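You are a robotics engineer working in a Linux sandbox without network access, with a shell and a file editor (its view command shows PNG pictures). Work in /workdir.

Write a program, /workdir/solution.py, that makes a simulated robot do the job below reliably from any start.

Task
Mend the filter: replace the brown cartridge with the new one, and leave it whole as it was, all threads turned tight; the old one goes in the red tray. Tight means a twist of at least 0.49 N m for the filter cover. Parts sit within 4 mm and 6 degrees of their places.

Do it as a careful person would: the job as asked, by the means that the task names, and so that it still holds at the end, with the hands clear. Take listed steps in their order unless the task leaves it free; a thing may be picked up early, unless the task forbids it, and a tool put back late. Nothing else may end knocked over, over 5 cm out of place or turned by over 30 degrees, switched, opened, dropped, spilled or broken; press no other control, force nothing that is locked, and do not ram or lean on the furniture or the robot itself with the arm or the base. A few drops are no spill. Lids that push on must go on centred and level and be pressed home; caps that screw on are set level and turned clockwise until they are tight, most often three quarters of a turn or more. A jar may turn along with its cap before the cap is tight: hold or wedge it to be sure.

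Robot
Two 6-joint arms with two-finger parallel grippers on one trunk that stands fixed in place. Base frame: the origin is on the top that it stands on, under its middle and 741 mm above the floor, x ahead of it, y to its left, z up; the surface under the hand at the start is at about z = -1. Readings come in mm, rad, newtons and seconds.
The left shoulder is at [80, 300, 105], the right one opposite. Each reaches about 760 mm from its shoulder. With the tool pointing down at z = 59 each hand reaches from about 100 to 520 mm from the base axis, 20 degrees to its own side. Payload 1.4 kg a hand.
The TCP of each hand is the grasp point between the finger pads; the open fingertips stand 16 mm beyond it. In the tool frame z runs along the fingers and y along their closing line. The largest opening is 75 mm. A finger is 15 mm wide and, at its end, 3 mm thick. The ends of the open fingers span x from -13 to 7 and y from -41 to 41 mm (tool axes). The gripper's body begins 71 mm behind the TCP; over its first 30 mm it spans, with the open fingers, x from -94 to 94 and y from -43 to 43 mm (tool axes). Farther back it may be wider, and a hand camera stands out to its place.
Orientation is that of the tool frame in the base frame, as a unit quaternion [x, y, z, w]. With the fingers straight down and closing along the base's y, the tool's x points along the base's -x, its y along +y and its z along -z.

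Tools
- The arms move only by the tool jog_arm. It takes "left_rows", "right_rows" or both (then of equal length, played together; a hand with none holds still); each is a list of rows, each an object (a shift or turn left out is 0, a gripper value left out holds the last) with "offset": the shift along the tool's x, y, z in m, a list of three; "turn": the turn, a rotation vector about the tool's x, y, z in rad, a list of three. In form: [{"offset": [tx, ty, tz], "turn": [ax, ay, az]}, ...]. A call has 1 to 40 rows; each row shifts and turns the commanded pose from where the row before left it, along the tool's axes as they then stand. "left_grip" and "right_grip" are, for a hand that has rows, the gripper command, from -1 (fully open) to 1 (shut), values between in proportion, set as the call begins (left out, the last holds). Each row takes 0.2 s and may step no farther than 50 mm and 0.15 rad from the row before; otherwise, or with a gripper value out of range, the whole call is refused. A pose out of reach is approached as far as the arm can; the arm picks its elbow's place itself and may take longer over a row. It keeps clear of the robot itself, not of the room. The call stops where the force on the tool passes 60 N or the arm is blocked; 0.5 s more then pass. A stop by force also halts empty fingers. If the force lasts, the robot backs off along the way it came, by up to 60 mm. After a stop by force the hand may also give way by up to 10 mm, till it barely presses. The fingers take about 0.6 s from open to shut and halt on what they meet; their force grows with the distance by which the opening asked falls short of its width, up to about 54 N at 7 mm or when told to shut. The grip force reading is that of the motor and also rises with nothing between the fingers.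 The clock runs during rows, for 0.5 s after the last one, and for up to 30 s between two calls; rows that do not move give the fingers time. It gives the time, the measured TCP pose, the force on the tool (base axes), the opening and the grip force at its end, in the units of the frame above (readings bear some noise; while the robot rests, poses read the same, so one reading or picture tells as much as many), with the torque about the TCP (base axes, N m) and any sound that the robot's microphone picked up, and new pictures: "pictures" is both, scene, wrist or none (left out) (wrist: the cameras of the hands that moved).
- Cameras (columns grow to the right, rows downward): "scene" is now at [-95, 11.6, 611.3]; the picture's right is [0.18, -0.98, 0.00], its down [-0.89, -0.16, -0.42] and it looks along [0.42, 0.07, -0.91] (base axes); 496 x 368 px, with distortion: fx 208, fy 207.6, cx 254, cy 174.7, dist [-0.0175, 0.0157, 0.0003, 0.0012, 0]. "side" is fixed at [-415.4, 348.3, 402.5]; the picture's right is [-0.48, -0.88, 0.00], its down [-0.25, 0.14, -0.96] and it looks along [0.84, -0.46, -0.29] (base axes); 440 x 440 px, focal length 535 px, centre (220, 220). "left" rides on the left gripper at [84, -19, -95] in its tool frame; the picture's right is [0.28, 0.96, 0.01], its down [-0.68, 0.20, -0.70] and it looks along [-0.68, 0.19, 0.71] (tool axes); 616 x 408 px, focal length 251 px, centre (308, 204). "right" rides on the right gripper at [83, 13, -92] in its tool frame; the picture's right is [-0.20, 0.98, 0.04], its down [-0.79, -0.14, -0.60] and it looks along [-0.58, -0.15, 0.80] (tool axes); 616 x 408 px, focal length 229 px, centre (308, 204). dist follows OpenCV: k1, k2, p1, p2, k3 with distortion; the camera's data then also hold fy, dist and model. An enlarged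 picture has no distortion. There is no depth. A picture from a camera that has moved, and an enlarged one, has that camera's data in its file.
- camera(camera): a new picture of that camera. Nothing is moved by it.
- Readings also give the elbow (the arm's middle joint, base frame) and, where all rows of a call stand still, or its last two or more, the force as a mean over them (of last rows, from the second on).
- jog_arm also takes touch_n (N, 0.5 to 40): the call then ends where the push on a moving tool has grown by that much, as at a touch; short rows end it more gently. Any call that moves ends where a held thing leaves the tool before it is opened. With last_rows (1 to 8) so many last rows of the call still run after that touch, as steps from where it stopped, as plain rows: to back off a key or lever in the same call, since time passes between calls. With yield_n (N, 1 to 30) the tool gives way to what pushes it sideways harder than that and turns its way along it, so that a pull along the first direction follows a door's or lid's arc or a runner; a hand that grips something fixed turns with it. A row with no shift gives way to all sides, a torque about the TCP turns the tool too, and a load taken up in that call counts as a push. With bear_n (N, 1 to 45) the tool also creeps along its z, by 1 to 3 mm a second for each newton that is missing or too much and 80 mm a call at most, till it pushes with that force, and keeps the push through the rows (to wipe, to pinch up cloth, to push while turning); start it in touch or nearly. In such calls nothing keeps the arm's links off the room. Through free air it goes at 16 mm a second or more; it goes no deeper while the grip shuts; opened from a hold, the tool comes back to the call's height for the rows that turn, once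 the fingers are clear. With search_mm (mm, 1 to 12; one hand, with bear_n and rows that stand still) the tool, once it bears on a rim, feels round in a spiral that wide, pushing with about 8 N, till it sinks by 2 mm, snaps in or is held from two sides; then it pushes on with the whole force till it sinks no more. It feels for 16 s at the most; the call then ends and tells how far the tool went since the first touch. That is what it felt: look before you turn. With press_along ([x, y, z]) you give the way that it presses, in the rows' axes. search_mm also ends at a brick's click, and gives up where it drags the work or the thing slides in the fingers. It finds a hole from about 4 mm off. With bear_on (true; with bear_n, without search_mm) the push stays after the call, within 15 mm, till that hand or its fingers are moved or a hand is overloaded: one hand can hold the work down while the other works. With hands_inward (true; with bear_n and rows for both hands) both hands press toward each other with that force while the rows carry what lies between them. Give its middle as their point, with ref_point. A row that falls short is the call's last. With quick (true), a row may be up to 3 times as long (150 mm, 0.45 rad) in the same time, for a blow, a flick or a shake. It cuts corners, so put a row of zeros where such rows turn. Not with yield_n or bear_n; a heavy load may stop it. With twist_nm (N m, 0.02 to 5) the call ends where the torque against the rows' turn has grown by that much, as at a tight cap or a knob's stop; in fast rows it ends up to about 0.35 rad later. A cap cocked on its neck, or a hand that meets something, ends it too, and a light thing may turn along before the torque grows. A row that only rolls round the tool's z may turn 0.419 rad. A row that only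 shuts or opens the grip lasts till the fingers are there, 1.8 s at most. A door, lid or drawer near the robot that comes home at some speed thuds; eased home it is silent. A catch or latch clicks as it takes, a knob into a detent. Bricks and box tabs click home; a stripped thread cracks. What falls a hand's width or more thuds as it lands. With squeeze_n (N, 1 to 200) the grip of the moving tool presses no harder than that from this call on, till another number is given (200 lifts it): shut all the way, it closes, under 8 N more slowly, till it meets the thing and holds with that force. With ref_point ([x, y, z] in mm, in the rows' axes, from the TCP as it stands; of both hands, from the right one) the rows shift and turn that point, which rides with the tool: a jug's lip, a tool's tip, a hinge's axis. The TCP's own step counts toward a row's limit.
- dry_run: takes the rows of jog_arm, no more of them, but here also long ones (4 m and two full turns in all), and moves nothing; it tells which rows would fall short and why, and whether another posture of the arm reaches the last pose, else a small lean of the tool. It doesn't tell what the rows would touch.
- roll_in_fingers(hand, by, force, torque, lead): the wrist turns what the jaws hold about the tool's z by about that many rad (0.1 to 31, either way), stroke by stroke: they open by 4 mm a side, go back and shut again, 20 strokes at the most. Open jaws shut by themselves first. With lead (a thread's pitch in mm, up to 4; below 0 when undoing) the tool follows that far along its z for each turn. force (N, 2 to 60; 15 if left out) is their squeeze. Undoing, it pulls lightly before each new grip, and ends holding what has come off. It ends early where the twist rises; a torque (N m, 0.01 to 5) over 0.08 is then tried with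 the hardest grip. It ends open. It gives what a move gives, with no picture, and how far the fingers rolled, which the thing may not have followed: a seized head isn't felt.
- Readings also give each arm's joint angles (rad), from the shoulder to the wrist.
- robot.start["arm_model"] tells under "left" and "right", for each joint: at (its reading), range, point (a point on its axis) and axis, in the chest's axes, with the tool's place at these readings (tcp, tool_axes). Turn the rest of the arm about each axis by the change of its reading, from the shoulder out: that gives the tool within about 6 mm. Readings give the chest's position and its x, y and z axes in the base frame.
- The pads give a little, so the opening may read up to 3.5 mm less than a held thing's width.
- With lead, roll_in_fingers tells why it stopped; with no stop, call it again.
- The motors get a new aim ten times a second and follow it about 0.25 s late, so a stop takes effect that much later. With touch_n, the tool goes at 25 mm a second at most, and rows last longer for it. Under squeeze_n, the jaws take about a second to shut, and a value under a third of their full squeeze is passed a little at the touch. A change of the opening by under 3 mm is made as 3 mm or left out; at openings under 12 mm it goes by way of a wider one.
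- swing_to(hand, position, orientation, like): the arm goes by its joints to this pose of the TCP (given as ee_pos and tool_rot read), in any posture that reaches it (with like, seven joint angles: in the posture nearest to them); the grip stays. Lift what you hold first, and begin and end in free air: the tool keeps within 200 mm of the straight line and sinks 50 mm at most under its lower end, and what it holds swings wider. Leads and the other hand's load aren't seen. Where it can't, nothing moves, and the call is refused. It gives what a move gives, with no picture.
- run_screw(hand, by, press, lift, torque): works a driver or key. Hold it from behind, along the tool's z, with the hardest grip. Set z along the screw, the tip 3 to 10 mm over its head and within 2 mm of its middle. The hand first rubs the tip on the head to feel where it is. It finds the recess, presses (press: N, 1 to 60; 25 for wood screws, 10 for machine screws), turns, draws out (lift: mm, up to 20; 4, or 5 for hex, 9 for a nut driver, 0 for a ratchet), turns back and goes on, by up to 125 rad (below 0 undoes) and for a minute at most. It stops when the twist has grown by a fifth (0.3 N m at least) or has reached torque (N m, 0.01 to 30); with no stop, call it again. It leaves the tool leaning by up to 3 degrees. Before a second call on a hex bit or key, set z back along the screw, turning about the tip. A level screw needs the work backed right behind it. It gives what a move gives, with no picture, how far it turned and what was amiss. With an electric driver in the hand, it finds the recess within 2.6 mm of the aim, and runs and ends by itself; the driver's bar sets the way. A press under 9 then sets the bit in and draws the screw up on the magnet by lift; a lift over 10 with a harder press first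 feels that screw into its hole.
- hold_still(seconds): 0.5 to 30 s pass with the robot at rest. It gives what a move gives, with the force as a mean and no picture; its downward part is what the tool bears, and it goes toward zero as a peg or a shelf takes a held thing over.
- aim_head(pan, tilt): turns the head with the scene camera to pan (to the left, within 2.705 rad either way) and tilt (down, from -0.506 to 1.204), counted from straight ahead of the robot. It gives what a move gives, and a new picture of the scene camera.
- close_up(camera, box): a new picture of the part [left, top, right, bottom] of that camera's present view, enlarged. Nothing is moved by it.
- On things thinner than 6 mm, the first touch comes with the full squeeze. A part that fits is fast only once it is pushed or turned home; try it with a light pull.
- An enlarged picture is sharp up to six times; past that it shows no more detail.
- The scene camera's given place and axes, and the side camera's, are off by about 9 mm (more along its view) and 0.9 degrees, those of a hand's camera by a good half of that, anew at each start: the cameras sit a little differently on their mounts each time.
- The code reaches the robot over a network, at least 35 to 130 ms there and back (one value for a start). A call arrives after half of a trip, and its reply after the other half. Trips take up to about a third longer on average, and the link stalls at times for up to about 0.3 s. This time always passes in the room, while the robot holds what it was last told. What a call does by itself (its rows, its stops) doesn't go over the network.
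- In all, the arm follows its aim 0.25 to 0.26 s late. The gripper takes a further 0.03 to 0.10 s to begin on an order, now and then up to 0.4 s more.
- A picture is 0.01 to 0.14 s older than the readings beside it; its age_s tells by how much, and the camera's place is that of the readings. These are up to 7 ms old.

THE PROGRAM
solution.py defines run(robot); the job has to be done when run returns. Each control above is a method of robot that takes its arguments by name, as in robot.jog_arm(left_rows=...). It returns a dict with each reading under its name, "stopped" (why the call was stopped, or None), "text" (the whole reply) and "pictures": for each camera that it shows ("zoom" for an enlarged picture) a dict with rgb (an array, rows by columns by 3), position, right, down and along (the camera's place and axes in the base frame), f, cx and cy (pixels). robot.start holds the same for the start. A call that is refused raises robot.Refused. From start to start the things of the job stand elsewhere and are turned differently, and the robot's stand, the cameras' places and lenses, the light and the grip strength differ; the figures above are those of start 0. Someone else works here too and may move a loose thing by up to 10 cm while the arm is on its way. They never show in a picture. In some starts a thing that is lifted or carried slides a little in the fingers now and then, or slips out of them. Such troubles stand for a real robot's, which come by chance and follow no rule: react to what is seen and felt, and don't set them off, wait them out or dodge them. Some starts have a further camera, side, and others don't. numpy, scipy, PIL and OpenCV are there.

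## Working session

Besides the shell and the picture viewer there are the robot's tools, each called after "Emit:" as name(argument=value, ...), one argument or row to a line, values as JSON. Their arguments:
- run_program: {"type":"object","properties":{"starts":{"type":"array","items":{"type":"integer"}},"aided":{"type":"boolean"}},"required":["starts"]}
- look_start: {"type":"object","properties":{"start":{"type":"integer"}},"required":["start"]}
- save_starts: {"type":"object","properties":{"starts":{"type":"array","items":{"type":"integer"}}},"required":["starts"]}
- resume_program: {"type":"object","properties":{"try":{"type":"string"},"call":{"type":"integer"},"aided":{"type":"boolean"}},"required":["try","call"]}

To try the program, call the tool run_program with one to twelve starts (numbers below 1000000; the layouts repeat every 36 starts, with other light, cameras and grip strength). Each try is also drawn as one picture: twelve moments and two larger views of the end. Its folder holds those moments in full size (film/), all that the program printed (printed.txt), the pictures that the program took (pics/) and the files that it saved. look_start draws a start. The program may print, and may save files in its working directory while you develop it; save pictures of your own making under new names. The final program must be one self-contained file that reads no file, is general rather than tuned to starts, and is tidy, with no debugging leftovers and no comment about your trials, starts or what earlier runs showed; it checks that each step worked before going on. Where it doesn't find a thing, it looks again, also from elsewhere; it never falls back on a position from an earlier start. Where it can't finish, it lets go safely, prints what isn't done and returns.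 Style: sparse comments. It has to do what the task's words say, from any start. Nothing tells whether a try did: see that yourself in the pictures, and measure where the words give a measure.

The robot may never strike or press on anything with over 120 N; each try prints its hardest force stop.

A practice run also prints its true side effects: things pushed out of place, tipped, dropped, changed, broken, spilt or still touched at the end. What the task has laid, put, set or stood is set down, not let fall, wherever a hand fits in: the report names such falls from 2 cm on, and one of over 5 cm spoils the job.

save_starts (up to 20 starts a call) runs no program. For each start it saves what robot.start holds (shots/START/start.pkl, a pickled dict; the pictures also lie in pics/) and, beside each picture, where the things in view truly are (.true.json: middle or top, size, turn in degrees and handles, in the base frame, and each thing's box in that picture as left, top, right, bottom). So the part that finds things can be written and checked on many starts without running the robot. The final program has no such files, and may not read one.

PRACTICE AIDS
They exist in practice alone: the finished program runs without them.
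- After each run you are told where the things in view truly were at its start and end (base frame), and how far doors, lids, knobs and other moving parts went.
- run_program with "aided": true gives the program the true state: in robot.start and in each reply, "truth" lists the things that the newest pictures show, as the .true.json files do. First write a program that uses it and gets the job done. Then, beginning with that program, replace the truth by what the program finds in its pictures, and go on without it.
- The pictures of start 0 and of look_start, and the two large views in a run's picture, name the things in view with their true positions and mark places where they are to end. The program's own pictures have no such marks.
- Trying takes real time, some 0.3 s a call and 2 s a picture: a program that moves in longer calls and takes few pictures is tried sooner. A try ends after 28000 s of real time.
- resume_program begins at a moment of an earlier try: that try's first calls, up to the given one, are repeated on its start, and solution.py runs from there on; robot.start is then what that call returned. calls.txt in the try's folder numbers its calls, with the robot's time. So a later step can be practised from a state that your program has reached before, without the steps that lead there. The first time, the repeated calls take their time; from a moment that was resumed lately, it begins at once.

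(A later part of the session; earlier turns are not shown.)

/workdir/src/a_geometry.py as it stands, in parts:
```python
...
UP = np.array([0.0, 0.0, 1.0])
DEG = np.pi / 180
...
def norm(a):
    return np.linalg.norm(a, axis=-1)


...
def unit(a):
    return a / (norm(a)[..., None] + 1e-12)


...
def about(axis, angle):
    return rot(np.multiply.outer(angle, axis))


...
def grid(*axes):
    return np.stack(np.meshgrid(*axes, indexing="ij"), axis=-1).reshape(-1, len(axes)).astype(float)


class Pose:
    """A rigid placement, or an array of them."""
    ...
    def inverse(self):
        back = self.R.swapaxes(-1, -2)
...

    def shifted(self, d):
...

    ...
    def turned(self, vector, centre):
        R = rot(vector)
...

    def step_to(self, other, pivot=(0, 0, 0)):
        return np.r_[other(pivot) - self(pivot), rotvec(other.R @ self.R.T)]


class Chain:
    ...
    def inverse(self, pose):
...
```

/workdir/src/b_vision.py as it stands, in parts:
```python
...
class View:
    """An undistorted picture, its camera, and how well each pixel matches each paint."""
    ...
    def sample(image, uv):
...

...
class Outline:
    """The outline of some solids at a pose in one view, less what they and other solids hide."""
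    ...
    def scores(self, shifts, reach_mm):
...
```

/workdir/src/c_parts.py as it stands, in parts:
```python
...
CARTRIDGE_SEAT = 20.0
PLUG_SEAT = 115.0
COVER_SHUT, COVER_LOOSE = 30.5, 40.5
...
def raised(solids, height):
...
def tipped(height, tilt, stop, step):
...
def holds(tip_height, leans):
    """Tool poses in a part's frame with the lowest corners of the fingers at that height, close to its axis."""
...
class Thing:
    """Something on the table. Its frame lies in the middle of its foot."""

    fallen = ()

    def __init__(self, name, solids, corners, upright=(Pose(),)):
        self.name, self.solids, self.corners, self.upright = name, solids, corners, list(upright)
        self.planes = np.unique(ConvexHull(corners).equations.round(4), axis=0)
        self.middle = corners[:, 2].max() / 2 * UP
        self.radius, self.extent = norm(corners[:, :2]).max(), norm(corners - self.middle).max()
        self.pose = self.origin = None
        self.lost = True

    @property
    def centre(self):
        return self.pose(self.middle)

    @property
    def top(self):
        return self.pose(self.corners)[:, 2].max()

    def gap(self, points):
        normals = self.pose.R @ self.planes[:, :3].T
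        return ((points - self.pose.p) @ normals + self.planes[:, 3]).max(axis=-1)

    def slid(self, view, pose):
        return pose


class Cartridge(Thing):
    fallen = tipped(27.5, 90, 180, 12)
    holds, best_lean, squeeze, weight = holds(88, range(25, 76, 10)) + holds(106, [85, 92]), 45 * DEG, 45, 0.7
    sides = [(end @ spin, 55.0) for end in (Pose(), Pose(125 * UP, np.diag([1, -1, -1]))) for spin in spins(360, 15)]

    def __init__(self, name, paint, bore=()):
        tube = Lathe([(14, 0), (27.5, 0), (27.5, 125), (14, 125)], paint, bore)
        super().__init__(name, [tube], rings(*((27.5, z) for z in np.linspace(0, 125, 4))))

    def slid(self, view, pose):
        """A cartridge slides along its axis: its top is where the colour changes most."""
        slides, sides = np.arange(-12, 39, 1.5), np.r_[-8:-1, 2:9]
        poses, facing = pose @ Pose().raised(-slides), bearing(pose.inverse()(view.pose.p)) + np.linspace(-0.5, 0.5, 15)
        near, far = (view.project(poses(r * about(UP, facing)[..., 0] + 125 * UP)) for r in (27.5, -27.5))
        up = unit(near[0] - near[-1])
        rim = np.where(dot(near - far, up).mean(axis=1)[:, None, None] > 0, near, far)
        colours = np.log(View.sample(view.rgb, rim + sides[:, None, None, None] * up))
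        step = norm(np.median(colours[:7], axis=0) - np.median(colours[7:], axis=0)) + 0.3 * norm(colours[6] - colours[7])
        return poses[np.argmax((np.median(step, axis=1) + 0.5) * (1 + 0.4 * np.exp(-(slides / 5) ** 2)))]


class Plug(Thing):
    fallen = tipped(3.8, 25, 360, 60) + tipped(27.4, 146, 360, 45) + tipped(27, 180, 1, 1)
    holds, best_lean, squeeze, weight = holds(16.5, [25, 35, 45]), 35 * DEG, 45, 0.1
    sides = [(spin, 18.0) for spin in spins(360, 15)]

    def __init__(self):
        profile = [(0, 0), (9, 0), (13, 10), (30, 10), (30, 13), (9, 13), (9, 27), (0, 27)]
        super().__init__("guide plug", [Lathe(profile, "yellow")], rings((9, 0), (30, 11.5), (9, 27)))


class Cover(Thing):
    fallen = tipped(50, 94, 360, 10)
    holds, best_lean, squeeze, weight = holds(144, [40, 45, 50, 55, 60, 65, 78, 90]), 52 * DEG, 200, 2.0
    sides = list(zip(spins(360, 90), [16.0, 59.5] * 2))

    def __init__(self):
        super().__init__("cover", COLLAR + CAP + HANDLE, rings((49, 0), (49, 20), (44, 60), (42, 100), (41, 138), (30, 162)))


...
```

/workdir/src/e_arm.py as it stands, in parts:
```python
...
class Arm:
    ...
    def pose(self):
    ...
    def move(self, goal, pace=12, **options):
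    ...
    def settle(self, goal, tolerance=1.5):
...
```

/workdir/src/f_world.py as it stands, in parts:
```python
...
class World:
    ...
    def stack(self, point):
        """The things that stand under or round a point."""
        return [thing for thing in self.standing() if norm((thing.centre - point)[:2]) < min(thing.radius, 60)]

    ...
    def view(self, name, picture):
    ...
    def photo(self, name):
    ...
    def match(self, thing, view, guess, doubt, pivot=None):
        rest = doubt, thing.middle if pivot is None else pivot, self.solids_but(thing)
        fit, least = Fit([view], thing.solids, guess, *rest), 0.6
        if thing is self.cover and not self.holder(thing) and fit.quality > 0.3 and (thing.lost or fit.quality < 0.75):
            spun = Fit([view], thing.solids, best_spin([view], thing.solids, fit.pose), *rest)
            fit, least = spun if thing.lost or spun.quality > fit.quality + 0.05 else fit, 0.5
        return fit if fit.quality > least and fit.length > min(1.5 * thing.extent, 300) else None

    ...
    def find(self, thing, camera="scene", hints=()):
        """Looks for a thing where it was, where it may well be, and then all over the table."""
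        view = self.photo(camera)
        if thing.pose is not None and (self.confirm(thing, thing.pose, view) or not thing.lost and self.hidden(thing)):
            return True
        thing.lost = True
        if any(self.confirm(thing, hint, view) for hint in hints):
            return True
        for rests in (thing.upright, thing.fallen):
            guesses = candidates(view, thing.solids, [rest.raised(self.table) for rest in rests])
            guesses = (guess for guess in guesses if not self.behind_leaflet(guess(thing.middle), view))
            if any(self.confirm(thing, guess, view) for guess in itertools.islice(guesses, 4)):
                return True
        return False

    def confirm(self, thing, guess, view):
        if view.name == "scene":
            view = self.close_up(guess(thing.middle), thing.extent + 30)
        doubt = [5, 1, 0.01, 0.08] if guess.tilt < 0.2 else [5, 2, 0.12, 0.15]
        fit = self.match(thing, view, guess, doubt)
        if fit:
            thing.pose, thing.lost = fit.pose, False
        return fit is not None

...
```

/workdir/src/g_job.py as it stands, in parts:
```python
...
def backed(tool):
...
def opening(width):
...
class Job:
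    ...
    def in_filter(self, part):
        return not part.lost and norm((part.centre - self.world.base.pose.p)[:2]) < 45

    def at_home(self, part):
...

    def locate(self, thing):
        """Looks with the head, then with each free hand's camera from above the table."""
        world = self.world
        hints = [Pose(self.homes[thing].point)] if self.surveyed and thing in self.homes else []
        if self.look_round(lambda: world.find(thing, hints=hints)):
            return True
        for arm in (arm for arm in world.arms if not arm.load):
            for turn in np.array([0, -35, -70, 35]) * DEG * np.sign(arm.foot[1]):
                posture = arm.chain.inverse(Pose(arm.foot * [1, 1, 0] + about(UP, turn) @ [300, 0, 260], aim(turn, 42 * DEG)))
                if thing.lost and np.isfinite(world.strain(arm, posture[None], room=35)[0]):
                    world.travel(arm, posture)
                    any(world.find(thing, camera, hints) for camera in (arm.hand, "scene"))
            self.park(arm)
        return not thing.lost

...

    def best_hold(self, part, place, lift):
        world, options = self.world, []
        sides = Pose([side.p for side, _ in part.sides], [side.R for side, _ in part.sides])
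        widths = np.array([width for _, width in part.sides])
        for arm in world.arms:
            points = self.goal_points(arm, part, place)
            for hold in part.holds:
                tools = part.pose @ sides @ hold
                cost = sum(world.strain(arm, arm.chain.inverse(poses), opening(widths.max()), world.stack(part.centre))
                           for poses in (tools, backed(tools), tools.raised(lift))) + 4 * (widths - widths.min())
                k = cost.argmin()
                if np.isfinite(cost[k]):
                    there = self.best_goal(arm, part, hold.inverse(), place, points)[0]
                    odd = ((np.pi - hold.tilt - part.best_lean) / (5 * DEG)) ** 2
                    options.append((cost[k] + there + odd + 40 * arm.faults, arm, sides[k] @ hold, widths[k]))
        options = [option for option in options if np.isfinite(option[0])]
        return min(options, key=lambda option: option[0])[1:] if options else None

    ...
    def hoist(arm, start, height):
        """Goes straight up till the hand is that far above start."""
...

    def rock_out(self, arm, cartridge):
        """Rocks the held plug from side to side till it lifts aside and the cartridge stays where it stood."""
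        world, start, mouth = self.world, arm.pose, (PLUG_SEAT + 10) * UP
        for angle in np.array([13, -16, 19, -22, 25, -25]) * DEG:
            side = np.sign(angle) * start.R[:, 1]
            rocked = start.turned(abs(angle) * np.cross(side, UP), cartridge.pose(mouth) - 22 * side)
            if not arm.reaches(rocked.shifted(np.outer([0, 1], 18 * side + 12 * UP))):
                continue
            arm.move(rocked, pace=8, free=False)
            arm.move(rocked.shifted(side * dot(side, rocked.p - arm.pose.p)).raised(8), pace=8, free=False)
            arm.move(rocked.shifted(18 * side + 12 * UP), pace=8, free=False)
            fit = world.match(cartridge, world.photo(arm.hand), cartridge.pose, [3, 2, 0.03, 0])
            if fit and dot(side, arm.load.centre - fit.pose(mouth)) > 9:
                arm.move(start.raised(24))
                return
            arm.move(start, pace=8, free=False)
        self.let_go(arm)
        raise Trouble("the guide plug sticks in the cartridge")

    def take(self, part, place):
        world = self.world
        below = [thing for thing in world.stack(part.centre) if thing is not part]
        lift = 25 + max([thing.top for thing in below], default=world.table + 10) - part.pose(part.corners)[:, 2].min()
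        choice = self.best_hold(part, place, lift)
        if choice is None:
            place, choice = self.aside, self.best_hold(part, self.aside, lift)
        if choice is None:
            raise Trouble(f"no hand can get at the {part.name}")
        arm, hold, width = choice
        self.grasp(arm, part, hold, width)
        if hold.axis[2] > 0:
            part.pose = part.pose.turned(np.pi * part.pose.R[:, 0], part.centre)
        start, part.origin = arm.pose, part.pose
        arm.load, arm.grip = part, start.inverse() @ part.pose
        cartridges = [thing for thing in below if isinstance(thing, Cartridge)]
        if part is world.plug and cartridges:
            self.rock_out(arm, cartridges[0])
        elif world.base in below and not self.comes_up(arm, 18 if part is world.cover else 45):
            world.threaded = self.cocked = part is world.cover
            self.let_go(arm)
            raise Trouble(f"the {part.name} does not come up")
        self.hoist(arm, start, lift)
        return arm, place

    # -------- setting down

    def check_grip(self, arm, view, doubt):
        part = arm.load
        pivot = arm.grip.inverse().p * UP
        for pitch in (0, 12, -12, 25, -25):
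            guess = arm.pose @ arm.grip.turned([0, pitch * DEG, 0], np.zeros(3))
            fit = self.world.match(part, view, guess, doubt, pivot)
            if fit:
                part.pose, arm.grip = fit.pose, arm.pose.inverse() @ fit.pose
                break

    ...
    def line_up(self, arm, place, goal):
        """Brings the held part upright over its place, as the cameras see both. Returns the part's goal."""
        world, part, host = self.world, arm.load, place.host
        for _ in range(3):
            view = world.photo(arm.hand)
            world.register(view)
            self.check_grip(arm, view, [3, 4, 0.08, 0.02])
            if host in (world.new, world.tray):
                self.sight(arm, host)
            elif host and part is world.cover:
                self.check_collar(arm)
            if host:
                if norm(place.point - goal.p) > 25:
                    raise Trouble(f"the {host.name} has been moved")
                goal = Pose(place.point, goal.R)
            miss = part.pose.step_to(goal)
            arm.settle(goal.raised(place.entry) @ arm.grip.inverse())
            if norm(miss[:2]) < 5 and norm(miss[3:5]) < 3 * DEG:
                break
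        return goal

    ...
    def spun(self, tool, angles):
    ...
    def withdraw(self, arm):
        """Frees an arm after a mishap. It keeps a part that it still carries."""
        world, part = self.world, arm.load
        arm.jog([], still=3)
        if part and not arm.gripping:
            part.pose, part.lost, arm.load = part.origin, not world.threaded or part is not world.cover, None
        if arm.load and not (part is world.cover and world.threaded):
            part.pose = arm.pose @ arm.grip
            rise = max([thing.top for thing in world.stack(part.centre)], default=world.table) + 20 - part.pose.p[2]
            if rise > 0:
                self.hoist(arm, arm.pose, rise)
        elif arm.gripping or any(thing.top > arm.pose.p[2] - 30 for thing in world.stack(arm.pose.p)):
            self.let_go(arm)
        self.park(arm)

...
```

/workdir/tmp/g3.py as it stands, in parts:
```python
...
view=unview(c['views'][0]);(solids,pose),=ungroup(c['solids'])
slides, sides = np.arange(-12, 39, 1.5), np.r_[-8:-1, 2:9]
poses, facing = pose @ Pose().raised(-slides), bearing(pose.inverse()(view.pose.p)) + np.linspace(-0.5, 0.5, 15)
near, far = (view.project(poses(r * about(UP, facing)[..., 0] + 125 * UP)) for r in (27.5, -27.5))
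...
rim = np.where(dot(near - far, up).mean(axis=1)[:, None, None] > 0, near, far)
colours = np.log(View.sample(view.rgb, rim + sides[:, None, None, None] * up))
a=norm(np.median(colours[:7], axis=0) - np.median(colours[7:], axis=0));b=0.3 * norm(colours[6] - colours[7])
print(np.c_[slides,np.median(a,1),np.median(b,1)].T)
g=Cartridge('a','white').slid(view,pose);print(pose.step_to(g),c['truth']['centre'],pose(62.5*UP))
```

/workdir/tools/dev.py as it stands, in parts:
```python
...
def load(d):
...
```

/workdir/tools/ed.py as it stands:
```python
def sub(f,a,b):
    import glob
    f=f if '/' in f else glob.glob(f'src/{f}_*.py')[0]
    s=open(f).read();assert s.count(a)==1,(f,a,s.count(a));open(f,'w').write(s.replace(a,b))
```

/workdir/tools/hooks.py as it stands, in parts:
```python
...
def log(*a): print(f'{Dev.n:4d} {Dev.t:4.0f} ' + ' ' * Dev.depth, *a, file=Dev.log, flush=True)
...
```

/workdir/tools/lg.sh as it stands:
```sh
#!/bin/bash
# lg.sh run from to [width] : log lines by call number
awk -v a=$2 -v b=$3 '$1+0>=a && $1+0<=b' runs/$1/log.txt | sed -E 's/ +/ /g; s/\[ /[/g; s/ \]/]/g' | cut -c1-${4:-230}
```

```bash
cd /workdir && python3 - <<'EOF'
exec(open('tools/ed.py').read())
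sub('c','''        slides, sides = np.arange(-12, 39, 1.5), np.r_[-8:-1, 2:9]
''','''        slides, smooth = np.arange(-10.5, 39, 1.5), cv2.morphologyEx(view.rgb, cv2.MORPH_CLOSE, np.ones((9, 9)))
''')
sub('c','''        colours = np.log(View.sample(view.rgb, rim + sides[:, None, None, None] * up))
        step = norm(np.median(colours[:7], axis=0) - np.median(colours[7:], axis=0)) + 0.3 * norm(colours[6] - colours[7])
        return poses[np.argmax((np.median(step, axis=1) + 0.5) * (1 + 0.4 * np.exp(-(slides / 5) ** 2)))]
''','''        step = np.median(norm(np.log(View.sample(smooth, rim + 3 * up) / View.sample(smooth, rim - 3 * up))), axis=1)
        return poses[np.argmax((step + 0.4) * (1 + 0.4 * np.exp(-(slides / 5) ** 2)))]
''')
EOF
python3 tmp/g1.py '0[12][347]_*' 3 0 1.5 2>&1| cut -c1-200|tail -40; python3 tmp/g1.py '0[12][347]_*' 3 -7 1.5 2>&1| cut -c1-200|tail -4
```

```text
start0    255 old ln55   5.2 ->   6.4 q0.92 (was 0.93) L266 p  0 t1/1
start0    258 old ln54   6.9 ->   6.8 q0.93 (was 0.94) L270 p  0 t0/1
start42   294 new ln45   5.4 ->  -3.0 q0.83 (was 0.81) L236 p  0 t1/1
start51   308 new ln54   5.7 ->   5.7 q0.83 (was 0.83) L148 p  0 t1/1
start74   357 new ln45  -9.4 ->  -0.7 q0.74 (was 0.75) L180 p  0 t1/1
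start79   273 old ln46   8.3 ->   6.8 q0.87 (was 0.87) L182 p  0 t1/0
start79   285 old ln44   9.2 ->   9.2 q0.87 (was 0.87) L180 p  0 t1/2
start79   290 old ln45   8.2 ->   6.7 q0.87 (was 0.85) L180 p  0 t0/2
start111  339 new ln76 -12.5 ->  -1.9 q0.70 (was 0.67) L126 p  0 t2/179
start111  341 new ln74 -13.0 ->  -2.5 q0.74 (was 0.70) L134 p  0 t0/179
start112  340 new ln45   7.2 ->  -0.8 q0.89 (was 0.78) L216 p  0 t0/0
start112  347 new ln45   9.2 ->   0.6 q0.86 (was 0.85) L208 p  0 t1/2
start112  355 new ln46  10.2 ->   0.2 q0.88 (was 0.91) L210 p  0 t1/1
start113  348 new ln75  -3.2 ->  -3.2 q0.69 (was 0.67) L122 p  0 t1/179
start117  349 old ln44  29.0 ->  -0.1 q0.94 (was 0.58) L252 p  0 t2/2
start117  356 old ln42  29.8 ->  -0.3 q0.93 (was 0.78) L248 p  0 t0/1
start117  366 old ln40  26.0 ->   1.3 q0.75 (was 0.66) L152 p  0 t14/18
start127  354 new ln64   4.5 ->   4.5 q0.70 (was 0.69) L140 p  0 t2/178
77 [[-12.97  -3.2    0.15   7.62  29.85]
 [ -3.7   -2.65  -0.16   3.86   9.24]
 [  0.69   0.74   0.88   0.97   0.99]
 [  0.58   0.73   0.88   0.98   1.  ]]
77 [[-12.97  -3.2    0.15   7.62  29.85]
 [-33.15  -3.78  -0.32   3.92   8.24]
 [  0.     0.71   0.87   0.97   1.  ]
 [  0.58   0.73   0.88   0.98   1.  ]]
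```

```bash
cd /workdir && python3 - <<'EOF'
exec(open('tools/ed.py').read())
sub('c','np.arange(-10.5, 39, 1.5)','np.arange(-13.5, 39, 1.5)')
sub('c','''    fallen = ()

''','''    fallen, play = (), [3, 4, 0.08, 0.02]

''')
sub('c','''    fallen = tipped(27.5, 90, 180, 12)
''','''    fallen, play = tipped(27.5, 90, 180, 12), [3, 1.5, 0.08, 0.02]
''')
sub('c','''    @property
    def top(self):
        return self.pose(self.corners)[:, 2].max()
''','''    @property
    def spot(self):
        """Where it stands, leans or lies."""
        return self.pose.p if self.pose.tilt < 45 * DEG else self.centre

    @property
    def bottom(self):
        return self.pose(self.corners)[:, 2].min()

    @property
    def top(self):
        return self.pose(self.corners)[:, 2].max()
''')
sub('c','holds(144, [40, 45, 50, 55, 60, 65, 78, 90])','holds(144, [20, 30, 40, 45, 50, 55, 60, 65, 78, 90])')
sub('a','''    def step_to(self''','''    def righted(self):
        return self.turned(self.tilt * unit(np.cross(self.axis, UP)), self.p)

    def step_to(self''')
sub('f','''if norm((thing.centre - point)[:2]) < min(thing.radius, 60)]''','''if norm((thing.spot - point)[:2]) < np.clip(thing.radius, 36, 60)]''')
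sub('f','''            fit, least = spun if thing.lost or spun.quality > fit.quality + 0.05 else fit, 0.5
''','''            fit = spun if thing.lost or spun.quality > fit.quality + 0.05 else fit
            least = 0.6 if thing.lost else 0.42 if self.threaded else 0.5
''')
sub('f','''        if any(self.confirm(thing, hint, view) for hint in hints):
            return True
''','''        shifts = grid(*[[-4, 0, 4]] * 3)
        hints = sorted(hints, key=lambda hint: -Outline(view, thing.solids, hint, gap=4.0).scores(shifts, 3).max())
        if any(self.confirm(thing, hint, view) for hint in hints[:3]):
            return True
''')
sub('f','''        doubt = [5, 1, 0.01, 0.08] if guess.tilt < 0.2 else [5, 2, 0.12, 0.15]
''','''        doubt = [5, 1, 0.01, 0.08] if guess.tilt < 0.08 else [5, 3, 0.12, 0.15]
''')
sub('g','''norm((part.centre - self.world.base.pose.p)[:2]) < 45''','''norm((part.spot - self.world.base.pose.p)[:2]) < 45''')
sub('g','''        hints = [Pose(self.homes[thing].point)] if self.surveyed and thing in self.homes else []
''','''        hints = self.seats(thing) if self.surveyed and thing in self.homes else []
''')
sub('g','''    def locate(self, thing):
''','''    def seats(self, part):
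        """Poses in which a part may have come to rest in its place, or leaning in the filter."""
        base = self.world.base.pose
        tilt, azimuth = np.vstack([[0, 0], grid(np.array([7, 15, 23, 31]) * DEG, np.arange(0, 360, 15) * DEG)]).T
        leaning = base.raised(part.seat).turned(tilt[:, None] * about(UP, azimuth)[..., 0], base(12 * UP)).raised(20 * tilt)
        return [Pose(self.homes[part].point), *leaning]

    def locate(self, thing):
''')
sub('c','''    fallen, play = tipped(27.5, 90, 180, 12), [3, 1.5, 0.08, 0.02]
''','''    seat, fallen, play = CARTRIDGE_SEAT, tipped(27.5, 90, 180, 12), [3, 1.5, 0.08, 0.02]
''')
sub('c','''    fallen = tipped(3.8, 25,''','''    seat, fallen = CARTRIDGE_SEAT + PLUG_SEAT, tipped(3.8, 25,''')
sub('c','''    fallen = tipped(50, 94, 360, 10)''','''    seat, fallen = COVER_LOOSE, tipped(50, 94, 360, 10)''')
sub('g','''    def best_hold(self, part, place, lift):''','''    def best_hold(self, part, place, lifted):''')
sub('g','''opening(widths.max()), world.stack(part.centre))
                           for poses in (tools, backed(tools), tools.raised(lift))) + 4''','''opening(widths.max()), world.stack(part.spot))
                           for poses in (tools, backed(tools), lifted @ sides @ hold)) + 4''')
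sub('g','''        below = [thing for thing in world.stack(part.centre) if thing is not part]
        lift = 25 + max([thing.top for thing in below], default=world.table + 10) - part.pose(part.corners)[:, 2].min()
        choice = self.best_hold(part, place, lift)
        if choice is None:
            place, choice = self.aside, self.best_hold(part, self.aside, lift)
''','''        below = [thing for thing in world.stack(part.spot) if thing is not part]
        clear = 25 + max([thing.top for thing in below], default=world.table + 10)
        leans = part is not world.plug and self.in_filter(part) and 5 * DEG < part.pose.tilt < 45 * DEG
        lift = clear - (world.table + part.seat if leans else part.bottom)
        lifted = (self.seated(part) if leans else part.pose).raised(lift)
        choice = self.best_hold(part, place, lifted)
        if choice is None:
            place, choice = self.aside, self.best_hold(part, self.aside, lifted)
''')
sub('g','''        if part is world.plug and cartridges:
            self.rock_out''','''        if leans:
            start = self.seated(part) @ arm.grip.inverse()
            arm.move(arm.pose.shifted(10 * part.pose.axis), pace=8, free=False)
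            arm.move(start.raised(18), pace=8, free=False)
            arm.settle(start.raised(18), 2.5)
        elif part is world.plug and cartridges:
            self.rock_out''')
sub('g','''        self.hoist(arm, start, lift)
        return arm, place
''','''        self.hoist(arm, start, lift)
        self.lift_clear(arm)
        return arm, place
''')
sub('g','''    def rock_out(self''','''    def lift_clear(self, arm):
        """Looks how the part sits in the fingers, and lifts it on if it hangs too low."""
        world, part = self.world, arm.load
        self.check_grip(arm, world.photo(arm.hand), part.play)
        gap = part.bottom - max([thing.top for thing in world.stack(part.spot)], default=world.table)
        if gap < 10:
            self.hoist(arm, arm.pose, 20 - gap)

    def seated(self, part):
        return Pose(self.world.base.pose(part.seat * UP), part.pose.righted().R)

    def rock_out(self''')
sub('g','''            guess = arm.pose @ arm.grip.turned([0, pitch * DEG, 0], np.zeros(3))
''','''            guess = part.slid(view, arm.pose @ arm.grip.turned([0, pitch * DEG, 0], np.zeros(3)))
''')
sub('g','''            self.check_grip(arm, view, [3, 4, 0.08, 0.02])''','''            self.check_grip(arm, view, part.play)''')
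sub('g','''            part.pose = arm.pose @ arm.grip
            rise = max([thing.top for thing in world.stack(part.centre)], default=world.table) + 20 - part.pose.p[2]
            if rise > 0:
                self.hoist(arm, arm.pose, rise)
''','''            self.lift_clear(arm)
''')
EOF
python3 tools/build.py 024_start108:193 024_start120:191 024_start117:335
```

```text
Traceback (most recent call last):
  File "/workdir/tools/build.py", line 11, in <module>
    s+=f"\nDev.resumes.append(pickle.loads(zlib.decompress(base64.b64decode({base64.b64encode(zlib.compress(pickle.dumps((r['start'],r['snaps'][int(n)],int(n),list(last['left_ee_pos'])+list(last['right_ee_pos'])+[last['time_s']]))))!r}))))\n"
                                                                                                                                                                    ~~~~^^^^^^^^^^^^^^^
KeyError: 'left_ee_pos'
```

Emit:
resume_program(
  try="024_start108",
  call=193,
  aided=true,
)

```text
start 108: the program ran to its end; ended at 385 s after 0 calls; force stops 0; side effects: none; picture: runs/025_start108/film.png
truly, at the start (base frame, mm): cartridge middle [465.0, -268.0, 61.0], turned -81.0 degrees; yellow guide plug middle [306.0, -27.0, 147.0], turned -58.0 degrees; filter cover middle [306.0, -27.0, 110.0], turned -58.0 degrees; brown cartridge middle [306.0, -27.0, 81.0], turned -58.0 degrees; scrap top [215.0, 205.0, 3.0], turned -73.0 degrees; red tray middle [215.0, 205.0, 16.0], turned -73.0 degrees; leaflet middle [542.0, -39.0, 132.0], turned -64.0 degrees
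truly, at the end (base frame, mm): cartridge middle [465.0, -268.0, 61.0], turned -81.0 degrees; yellow guide plug middle [301.0, 40.0, 146.0], turned -53.0 degrees; filter cover middle [302.0, 27.0, 116.0], turned 133.0 degrees; brown cartridge middle [303.0, 4.0, 88.0], turned -56.0 degrees; scrap top [215.0, 205.0, 3.0], turned -73.0 degrees; red tray middle [215.0, 205.0, 16.0], turned -73.0 degrees; leaflet middle [542.0, -39.0, 132.0], turned -64.0 degrees
CRASH KeyError: 'left'
```

```bash
cd /workdir && tail -12 runs/025_start108/log.txt | cut -c1-160; sed -n 186,200p runs/024_start108/calls.txt | cut -c1-150; python3 -c "
import pickle
r=pickle.load(open('runs/024_start108/rec.pkl','rb'))
for i in range(189,197): print(i+1,r['calls'][i][0],[k for k in r['calls'][i][2] if 'ee_pos' in k])
for d,a in (('024_start120',188),('024_start117',332)):
  r=pickle.load(open(f'runs/{d}/rec.pkl','rb'))
  for i in range(a,a+7): print(i+1,r['calls'][i][0],[k for k in r['calls'][i][2] if 'ee_pos' in k])
"
```

```text
  File "solution.py", line 1168, in __init__
    world = self.world = World(robot)
                         ~~~~~^^^^^^^
  File "solution.py", line 875, in __init__
    self.link, self.survey = Link(robot), Survey(robot.start)
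                                          ~~~~~~^^^^^^^^^^^^^
  File "solution.py", line 621, in __init__
    self.mounts = {hand: tool_reading(start, hand).inverse() @ camera_pose(start["pictures"][hand]) for hand in self.JOINTS}
                                                                           ~~~~~~~~~~~~~~~~~^^^^^^
KeyError: 'left'

   0  385  END | cover T[302 27 116] y133 t28 | guide plug T[301 40 146] y-53 t36 | old cartridge T[303 4 88] y-56 t31 | new cartridge T[465 -268 61] y-81 t0 | 
186 370.9 s jog_arm
187 373.7 s jog_arm
188 375.3 s jog_arm
189 376.9 s jog_arm
190 379.1 s jog_arm
191 379.9 s swing_to
192 381.1 s jog_arm
193 384.7 s jog_arm
194 385.9 s jog_arm
195 386.0 s camera
196 386.1 s close_up
197 386.3 s camera
198 386.4 s close_up
199 386.5 s camera
200 386.6 s close_up
190 jog_arm ['left_ee_pos', 'right_ee_pos']
191 swing_to ['left_ee_pos', 'right_ee_pos']
192 jog_arm ['left_ee_pos', 'right_ee_pos']
193 jog_arm ['left_ee_pos', 'right_ee_pos']
194 jog_arm ['left_ee_pos', 'right_ee_pos']
195 camera []
196 close_up []
197 camera []
189 swing_to ['left_ee_pos', 'right_ee_pos']
190 jog_arm ['left_ee_pos', 'right_ee_pos']
191 jog_arm ['left_ee_pos', 'right_ee_pos']
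192 jog_arm ['left_ee_pos', 'right_ee_pos']
193 camera []
194 close_up []
195 camera []
333 camera []
334 close_up []
335 camera []
336 jog_arm ['left_ee_pos', 'right_ee_pos']
337 jog_arm ['left_ee_pos', 'right_ee_pos']
338 camera []
339 jog_arm ['left_ee_pos', 'right_ee_pos']
```

```bash
cd /workdir && grep -n "jog_arm" runs/024_start117/calls.txt | awk -F: '$1<335' | tail -1; cat > tmp/stop.py <<'EOF'

_step = Job.step
def step(job):
    if job.surveyed and job.at_home(job.world.old): raise RuntimeError('STOP old in tray')
    return _step(job)
Job.step = step
EOF
python3 tools/build.py tmp/stop.py 024_start108:193 024_start120:191 024_start117:324
```

```text
324:324 523.8 s jog_arm
1901 lines
```

Emit:
resume_program(
  try="024_start108",
  call=193,
  aided=true,
)

```text
start 108: the program ran to its end; ended at 557 s after 150 calls; force stops 0; side effects: none; picture: runs/026_start108/film.png
truly, at the start (base frame, mm): cartridge middle [465.0, -268.0, 61.0], turned -81.0 degrees; yellow guide plug middle [306.0, -27.0, 147.0], turned -58.0 degrees; filter cover middle [306.0, -27.0, 110.0], turned -58.0 degrees; brown cartridge middle [306.0, -27.0, 81.0], turned -58.0 degrees; scrap top [215.0, 205.0, 3.0], turned -73.0 degrees; red tray middle [215.0, 205.0, 16.0], turned -73.0 degrees; leaflet middle [542.0, -39.0, 132.0], turned -64.0 degrees
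truly, at the end (base frame, mm): cartridge middle [465.0, -268.0, 61.0], turned -81.0 degrees; yellow guide plug middle [354.0, -217.0, 12.0], turned -103.0 degrees; filter cover middle [383.0, 342.0, 80.0], turned -165.0 degrees; brown cartridge middle [217.0, 209.0, 65.0], turned 1.0 degrees; scrap top [215.0, 205.0, 3.0], turned -73.0 degrees; red tray middle [215.0, 205.0, 16.0], turned -73.0 degrees; leaflet middle [542.0, -39.0, 132.0], turned -64.0 degrees
CRASH RuntimeError: STOP old in tray
```

Emit:
resume_program(
  try="024_start120",
  call=191,
  aided=true,
)

```text
start 120: the program ran to its end; ended at 538 s after 130 calls; force stops 0; side effects: none; picture: runs/027_start120/film.png
truly, at the start (base frame, mm): cartridge middle [370.0, -235.0, 58.0], turned 153.0 degrees; yellow guide plug middle [324.0, -34.0, 144.0], turned -100.0 degrees; filter cover middle [324.0, -34.0, 107.0], turned -100.0 degrees; brown cartridge middle [324.0, -34.0, 78.0], turned -100.0 degrees; scrap top [227.0, 180.0, 0.0], turned -59.0 degrees; leaflet middle [556.0, -132.0, 128.0], turned -99.0 degrees; red tray middle [227.0, 180.0, 13.0], turned -59.0 degrees
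truly, at the end (base frame, mm): cartridge middle [370.0, -235.0, 58.0], turned 153.0 degrees; yellow guide plug middle [149.0, -31.0, 9.0], turned -47.0 degrees; filter cover middle [373.0, 339.0, 77.0], turned -165.0 degrees; brown cartridge middle [228.0, 182.0, 62.0], turned -63.0 degrees; scrap top [227.0, 180.0, 0.0], turned -59.0 degrees; red tray middle [227.0, 180.0, 13.0], turned -59.0 degrees; leaflet middle [556.0, -132.0, 128.0], turned -99.0 degrees
CRASH RuntimeError: STOP old in tray
```

Emit:
resume_program(
  try="024_start117",
  call=324,
  aided=true,
)

```text
start 117: the program ran to its end; ended at 575 s after 54 calls; force stops 0; side effects: none; picture: runs/028_start117/film.png
truly, at the start (base frame, mm): cartridge middle [380.0, -217.0, 59.0], turned -157.0 degrees; yellow guide plug middle [369.0, -95.0, 145.0], turned -86.0 degrees; filter cover middle [369.0, -95.0, 107.0], turned -86.0 degrees; brown cartridge middle [369.0, -95.0, 79.0], turned -86.0 degrees; scrap top [289.0, 185.0, 0.0], turned -71.0 degrees; red tray middle [289.0, 185.0, 14.0], turned -71.0 degrees; leaflet middle [550.0, -60.0, 129.0], turned -85.0 degrees
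truly, at the end (base frame, mm): cartridge middle [380.0, -217.0, 59.0], turned -157.0 degrees; yellow guide plug middle [346.0, -339.0, 10.0], turned -131.0 degrees; filter cover middle [149.0, -6.0, 77.0], turned 85.0 degrees; brown cartridge middle [295.0, 182.0, 63.0], turned -60.0 degrees; scrap top [289.0, 185.0, 0.0], turned -71.0 degrees; red tray middle [289.0, 185.0, 14.0], turned -71.0 degrees; leaflet middle [550.0, -60.0, 129.0], turned -85.0 degrees
CRASH RuntimeError: STOP old in tray
```

```bash
cd /workdir && tools/lg.sh 026_start108 193 260 185 | grep -v "leaflet\|red tray\|match> filter" | head -75; grep "TROUBLE\|MOVED" runs/02[678]*/log.txt | cut -c1-170
```

```text
 194 385 review 
 200 385 match> cover scene NO q0.26 L234 d[-20.9 -1.9 -0.5][0.0 0.2 -0.1] at[289.4 -30.4 118.8] y-47 t0.2 T[302 27 116] y133 t28 
 201 385 match> cover scene ok q0.73 L616 d[-3.8 -2.6 0.9][2.8 2.0 5.9] at[306.5 25.3 116.2] y131 t28.2 T[302 27 116] y133 t28 
 203 385 match> new cartridge scene ok q0.84 L444 d[-1.4 -1.4 -0.3][0.0 -0.0 -0.0] at[467.6 -271.8 60.5] y0 t0.2 T[465 -268 61] y-81 t0 
 204 385 carry cover
 204 385 take cover
 204 385 grasp left cover
 206 390 fingers> l 48 -> 47.7 force 0.1 at[300.8 296.9 299.8] 
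 207 393 follow> l[273 105 211] az-58 ln84 e[-2.0 -0.3 1.1]0.6 F[3 1 4] Tz0.05 w48 
 208 393 match> cover left ok q0.93 L376 d[3.5 -2.3 -1.0][-0.1 1.4 2.1] at[310.0 23.0 115.2] y134 t28.3 T[302 27 116] y133 t28 
 209 396 follow> l[303 65 196] az-56 ln84 e[-0.6 -0.2 1.7]0.6 F[-3 3 -2] Tz-0.09 w48 
 210 396 match> cover left ok q0.73 L250 d[-0.8 0.5 0.8][0.0 0.3 0.1] at[309.1 23.4 115.9] y134 t28.3 T[302 27 116] y133 t28 
 211 398 follow> l[302 64 181] az-56 ln83 e[-0.3 -1.0 1.6]0.2 F[-1 2 4] Tz-0.07 w48 
 212 400 fingers> l 0 -> 15.9 force 53.9 at[303.0 64.2 181.5] 
 213 401 !! MOVED yellow guide plug [302 41 146] -> [299 49 143] tilt 41
 213 401 !! MOVED brown cartridge [304 4 88] -> [302 8 89] tilt 35
 213 401 follow> l[303 69 188] az-55 ln83 e[0.6 -0.3 -2.3]0.6 F[1 -4 -6] Tz0.12 w16 B[309 28 122] T[301 31 122] y134 t28 
 214 410 !! MOVED yellow guide plug [299 49 143] -> [301 -13 151] tilt 10
 214 410 !! MOVED brown cartridge [302 8 89] -> [303 -21 83] tilt 5
 215 414 !! MOVED yellow guide plug [301 -13 151] -> [305 -24 150] tilt 5
 215 414 !! MOVED brown cartridge [303 -21 83] -> [304 -26 81] tilt 0
 215 414 follow> l[303 -20 207] az-49 ln59 e[-2.0 3.2 -8.1]1.8 F[-1 4 -8] Tz-0.01 w16 B[307 -23 130] T[301 -21 127] y130 t2 
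 216 415 follow> l[303 -21 210] az-49 ln59 e[-1.8 2.2 -5.4]1.4 F[0 2 -8] Tz-0.1 w16 B[307 -25 133] T[300 -22 130] y131 t2 
 217 416 follow> l[304 -22 211] az-49 ln59 e[-1.4 1.9 -3.9]1.2 F[-0 1 -7] Tz-0.04 w16 B[308 -25 134] T[301 -23 131] y131 t2 
 218 417 follow> l[304 -22 211] az-49 ln59 e[-1.5 2.1 -4.3]1.3 F[2 -4 -1] Tz0.1 w16 B[308 -25 134] T[301 -23 131] y131 t2 
 219 418 follow> l[302 -21 208] az-49 ln59 e[-2.7 2.5 -7.4]1.7 F[1 -4 -1] Tz0.12 w16 B[306 -24 131] T[299 -22 128] y130 t2 
 220 420 follow> l[302 -20 229] az-49 ln59 e[-2.8 4.0 -6.5]1.6 F[-2 2 -8] Tz-0.08 w16 B[306 -23 151] T[299 -22 149] y130 t2 
 221 422 follow> l[304 -20 255] az-49 ln58 e[-1.5 3.7 -7.1]1.9 F[-3 4 -9] Tz-0.08 w16 B[307 -23 178] T[301 -21 176] y131 t2 
 222 424 follow> l[305 -20 283] az-49 ln59 e[-0.4 3.1 -6.2]1.2 F[-2 5 -9] Tz-0.03 w16 B[309 -24 206] T[302 -23 204] y131 t2 
 223 426 follow> l[305 -22 315] az-49 ln60 e[-0.4 1.5 -1.7]0.8 F[-3 4 -10] Tz0.08 w16 B[309 -26 238] T[302 -26 236] y131 t1 
 224 428 follow> l[302 -24 342] az-50 ln60 e[-3.2 -0.1 -2.1]1.1 F[-2 4 -11] Tz0.06 w16 B[307 -28 264] T[299 -28 262] y130 t1 
 225 428 match> cover left ok q0.98 L182 d[0.3 -1.0 -0.6][-0.1 -0.4 0.2] at[306.9 -28.8 263.8] y130 t0.6 T[299 -28 262] y130 t1 
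 225 428 put left
 226 435 follow> l[378 338 180] az15 ln58 e[-4.4 -0.0 -9.3]2.0 F[4 -2 0] Tz-0.1 w16 B[383 340 102] T[374 342 102] y-165 t2 
 226 435 line_up left
 227 435 match> cover left ok q0.99 L266 d[0.2 -0.1 -2.5][-0.2 0.0 0.3] at[383.1 340.0 99.6] y-165 t2.0 T[374 341 100] y-165 t2 
 228 437 follow> l[379 339 173] az15 ln58 e[-3.6 1.0 -7.3]1.7 F[4 -2 -1] Tz0.11 w16 B[384 341 92] T[374 342 90] y-165 t2 
 229 438 follow> l[379 339 175] az15 ln59 e[-3.3 1.0 -4.7]1.3 F[-0 1 -6] Tz0.08 w16 B[385 341 95] T[376 342 92] y-165 t2 
 230 439 follow> l[380 337 176] az15 ln59 e[-2.7 -0.8 -3.9]1.2 F[1 1 -8] Tz0.05 w16 B[386 339 96] T[376 340 92] y-165 t2 
 231 440 follow> l[380 336 176] az15 ln59 e[-2.7 -1.5 -3.5]1.2 F[0 0 -6] Tz-0.07 w16 B[386 338 96] T[376 339 93] y-165 t1 
 232 440 match> cover left ok q0.99 L276 d[-0.4 -0.3 -3.2][-0.2 0.4 0.1] at[385.4 338.2 92.8] y-165 t1.5 T[376 339 93] y-165 t1 
 233 441 follow> l[379 338 179] az15 ln59 e[-3.3 0.2 -4.6]1.1 F[1 -1 -7] Tz-0.03 w16 B[385 340 95] T[376 342 95] y-165 t1 
 234 442 follow> l[379 339 180] az15 ln59 e[-3.0 0.6 -3.5]1.0 F[-0 0 -6] Tz0.01 w16 B[386 341 96] T[376 342 96] y-165 t1 
 235 443 follow> l[379 338 179] az15 ln59 e[-2.9 -0.4 -3.8]1.0 F[-2 -2 -7] Tz0.09 w16 B[386 339 96] T[377 340 96] y-165 t1 
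 236 444 follow> l[380 338 180] az15 ln60 e[-2.5 -0.2 -2.7]0.9 F[-2 -1 -7] Tz0.0 w16 B[386 340 97] T[377 341 97] y-165 t1 
 237 444 match> cover left ok q0.99 L274 d[-0.6 -0.3 0.0][-0.0 0.1 0.1] at[385.7 339.6 96.8] y-165 t0.9 T[377 341 97] y-165 t1 
 238 445 follow> l[381 338 182] az15 ln60 e[-1.5 0.0 -1.0]0.8 F[-2 -2 -5] Tz0.0 w16 B[387 340 99] T[378 341 99] y-165 t1 
 239 446 follow> l[380 338 179] az15 ln59 e[-2.4 0.0 -3.7]1.1 F[3 -0 -0] Tz-0.11 w16 B[386 340 96] T[377 341 96] y-165 t1 
 240 447 follow> l[380 338 179] az15 ln59 e[-2.6 -0.1 -4.2]1.2 F[5 -1 -2] Tz-0.07 w16 B[386 340 95] T[377 341 96] y-165 t1 
 241 448 follow> l[380 338 179] az15 ln59 e[-2.6 -0.1 -4.2]1.2 F[5 -1 -1] Tz-0.1 w16 B[386 340 95] T[377 341 96] y-165 t1 
 241 448 descend left
 242 450 follow> l[379 339 171] az15 ln59 e[-3.9 0.8 -4.5]1.2 F[3 -1 -1] Tz-0.03 w16 B[384 341 87] T[376 342 88] y-165 t1 
 243 451 follow> l[379 339 171] az15 ln59 e[-3.8 0.8 -4.3]1.1 F[-2 -1 -7] Tz0.03 w16 B[385 341 87] T[376 342 88] y-165 t1 
 244 452 follow> l[380 338 172] az15 ln59 e[-2.7 0.0 -3.5]1.0 F[-4 -0 -6] Tz0.04 w16 B[386 340 88] T[377 342 88] y-165 t1 
 245 453 follow> l[380 337 171] az15 ln59 e[-2.5 -0.8 -3.6]1.1 F[-3 -0 -7] Tz0.03 w16 B[386 339 88] T[377 340 88] y-165 t1 
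 246 454 follow> l[380 338 171] az15 ln59 e[-2.7 -0.0 -3.6]1.0 F[-0 1 -6] Tz-0.06 w16 B[386 340 88] T[377 341 88] y-165 t1 
 246 454 descend> True 
 246 454 touch_down left
 247 456 follow> l[383 338 163] az15 ln60 e[0.1 0.1 1.1]0.1 F[1 0 2] Tz0.05 w16 B[390 340 79] T[381 342 80] y-165 t0 
 248 457 follow> l[384 338 163] az15 ln61 e[1.1 0.2 4.3]0.4 F[2 -1 3] Tz0.03 w16 B[392 340 79] T[383 342 80] y-165 t1 
 248 457 touch_down> True 
 251 460 fingers> l 26 -> 25.5 force 0.0 at[383.4 338.3 162.4] 
 252 461 follow> l[388 338 177] az15 ln62 e[4.7 0.0 11.4]1.9 F[2 1 -3] Tz-0.04 w26 
 253 462 fingers> l 48 -> 47.7 force 0.0 at[388.1 338.4 176.8] 
 254 464 follow> l[353 329 236] az14 ln65 e[3.5 0.3 13.7]3.0 F[1 2 -3] Tz-0.11 w48 
 255 464 match> cover left ok q0.96 L178 d[0.3 0.9 -1.8][0.6 0.6 0.7] at[390.3 340.9 77.8] y-164 t0.8 T[383 342 80] y-165 t0 
 255 464 review 
 256 467 follow> l[302 303 310] az1 ln57 e[2.3 2.4 9.6]2.1 F[-1 -2 -5] Tz0.08 w48 
runs/026_start108/log.txt: 213  401    !! MOVED yellow guide plug [302 41 146] -> [299 49 143] tilt 41
runs/026_start108/log.txt: 213  401    !! MOVED brown cartridge [304 4 88] -> [302 8 89] tilt 35
runs/026_start108/log.txt: 214  410    !! MOVED yellow guide plug [299 49 143] -> [301 -13 151] tilt 10
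runs/026_start108/log.txt: 214  410    !! MOVED brown cartridge [302 8 89] -> [303 -21 83] tilt 5
runs/026_start108/log.txt: 215  414    !! MOVED yellow guide plug [301 -13 151] -> [305 -24 150] tilt 5
runs/026_start108/log.txt: 215  414    !! MOVED brown cartridge [303 -21 83] -> [304 -26 81] tilt 0
runs/027_start120/log.txt: 216  413    !! MOVED yellow guide plug [370 -56 145] -> [324 -35 146] tilt 3
runs/027_start120/log.txt: 216  413    !! MOVED brown cartridge [345 -44 83] -> [323 -33 78] tilt 0
runs/027_start120/log.txt: 240  449    !! MOVED filter cover [368 339 79] -> [373 339 77] tilt 0
```

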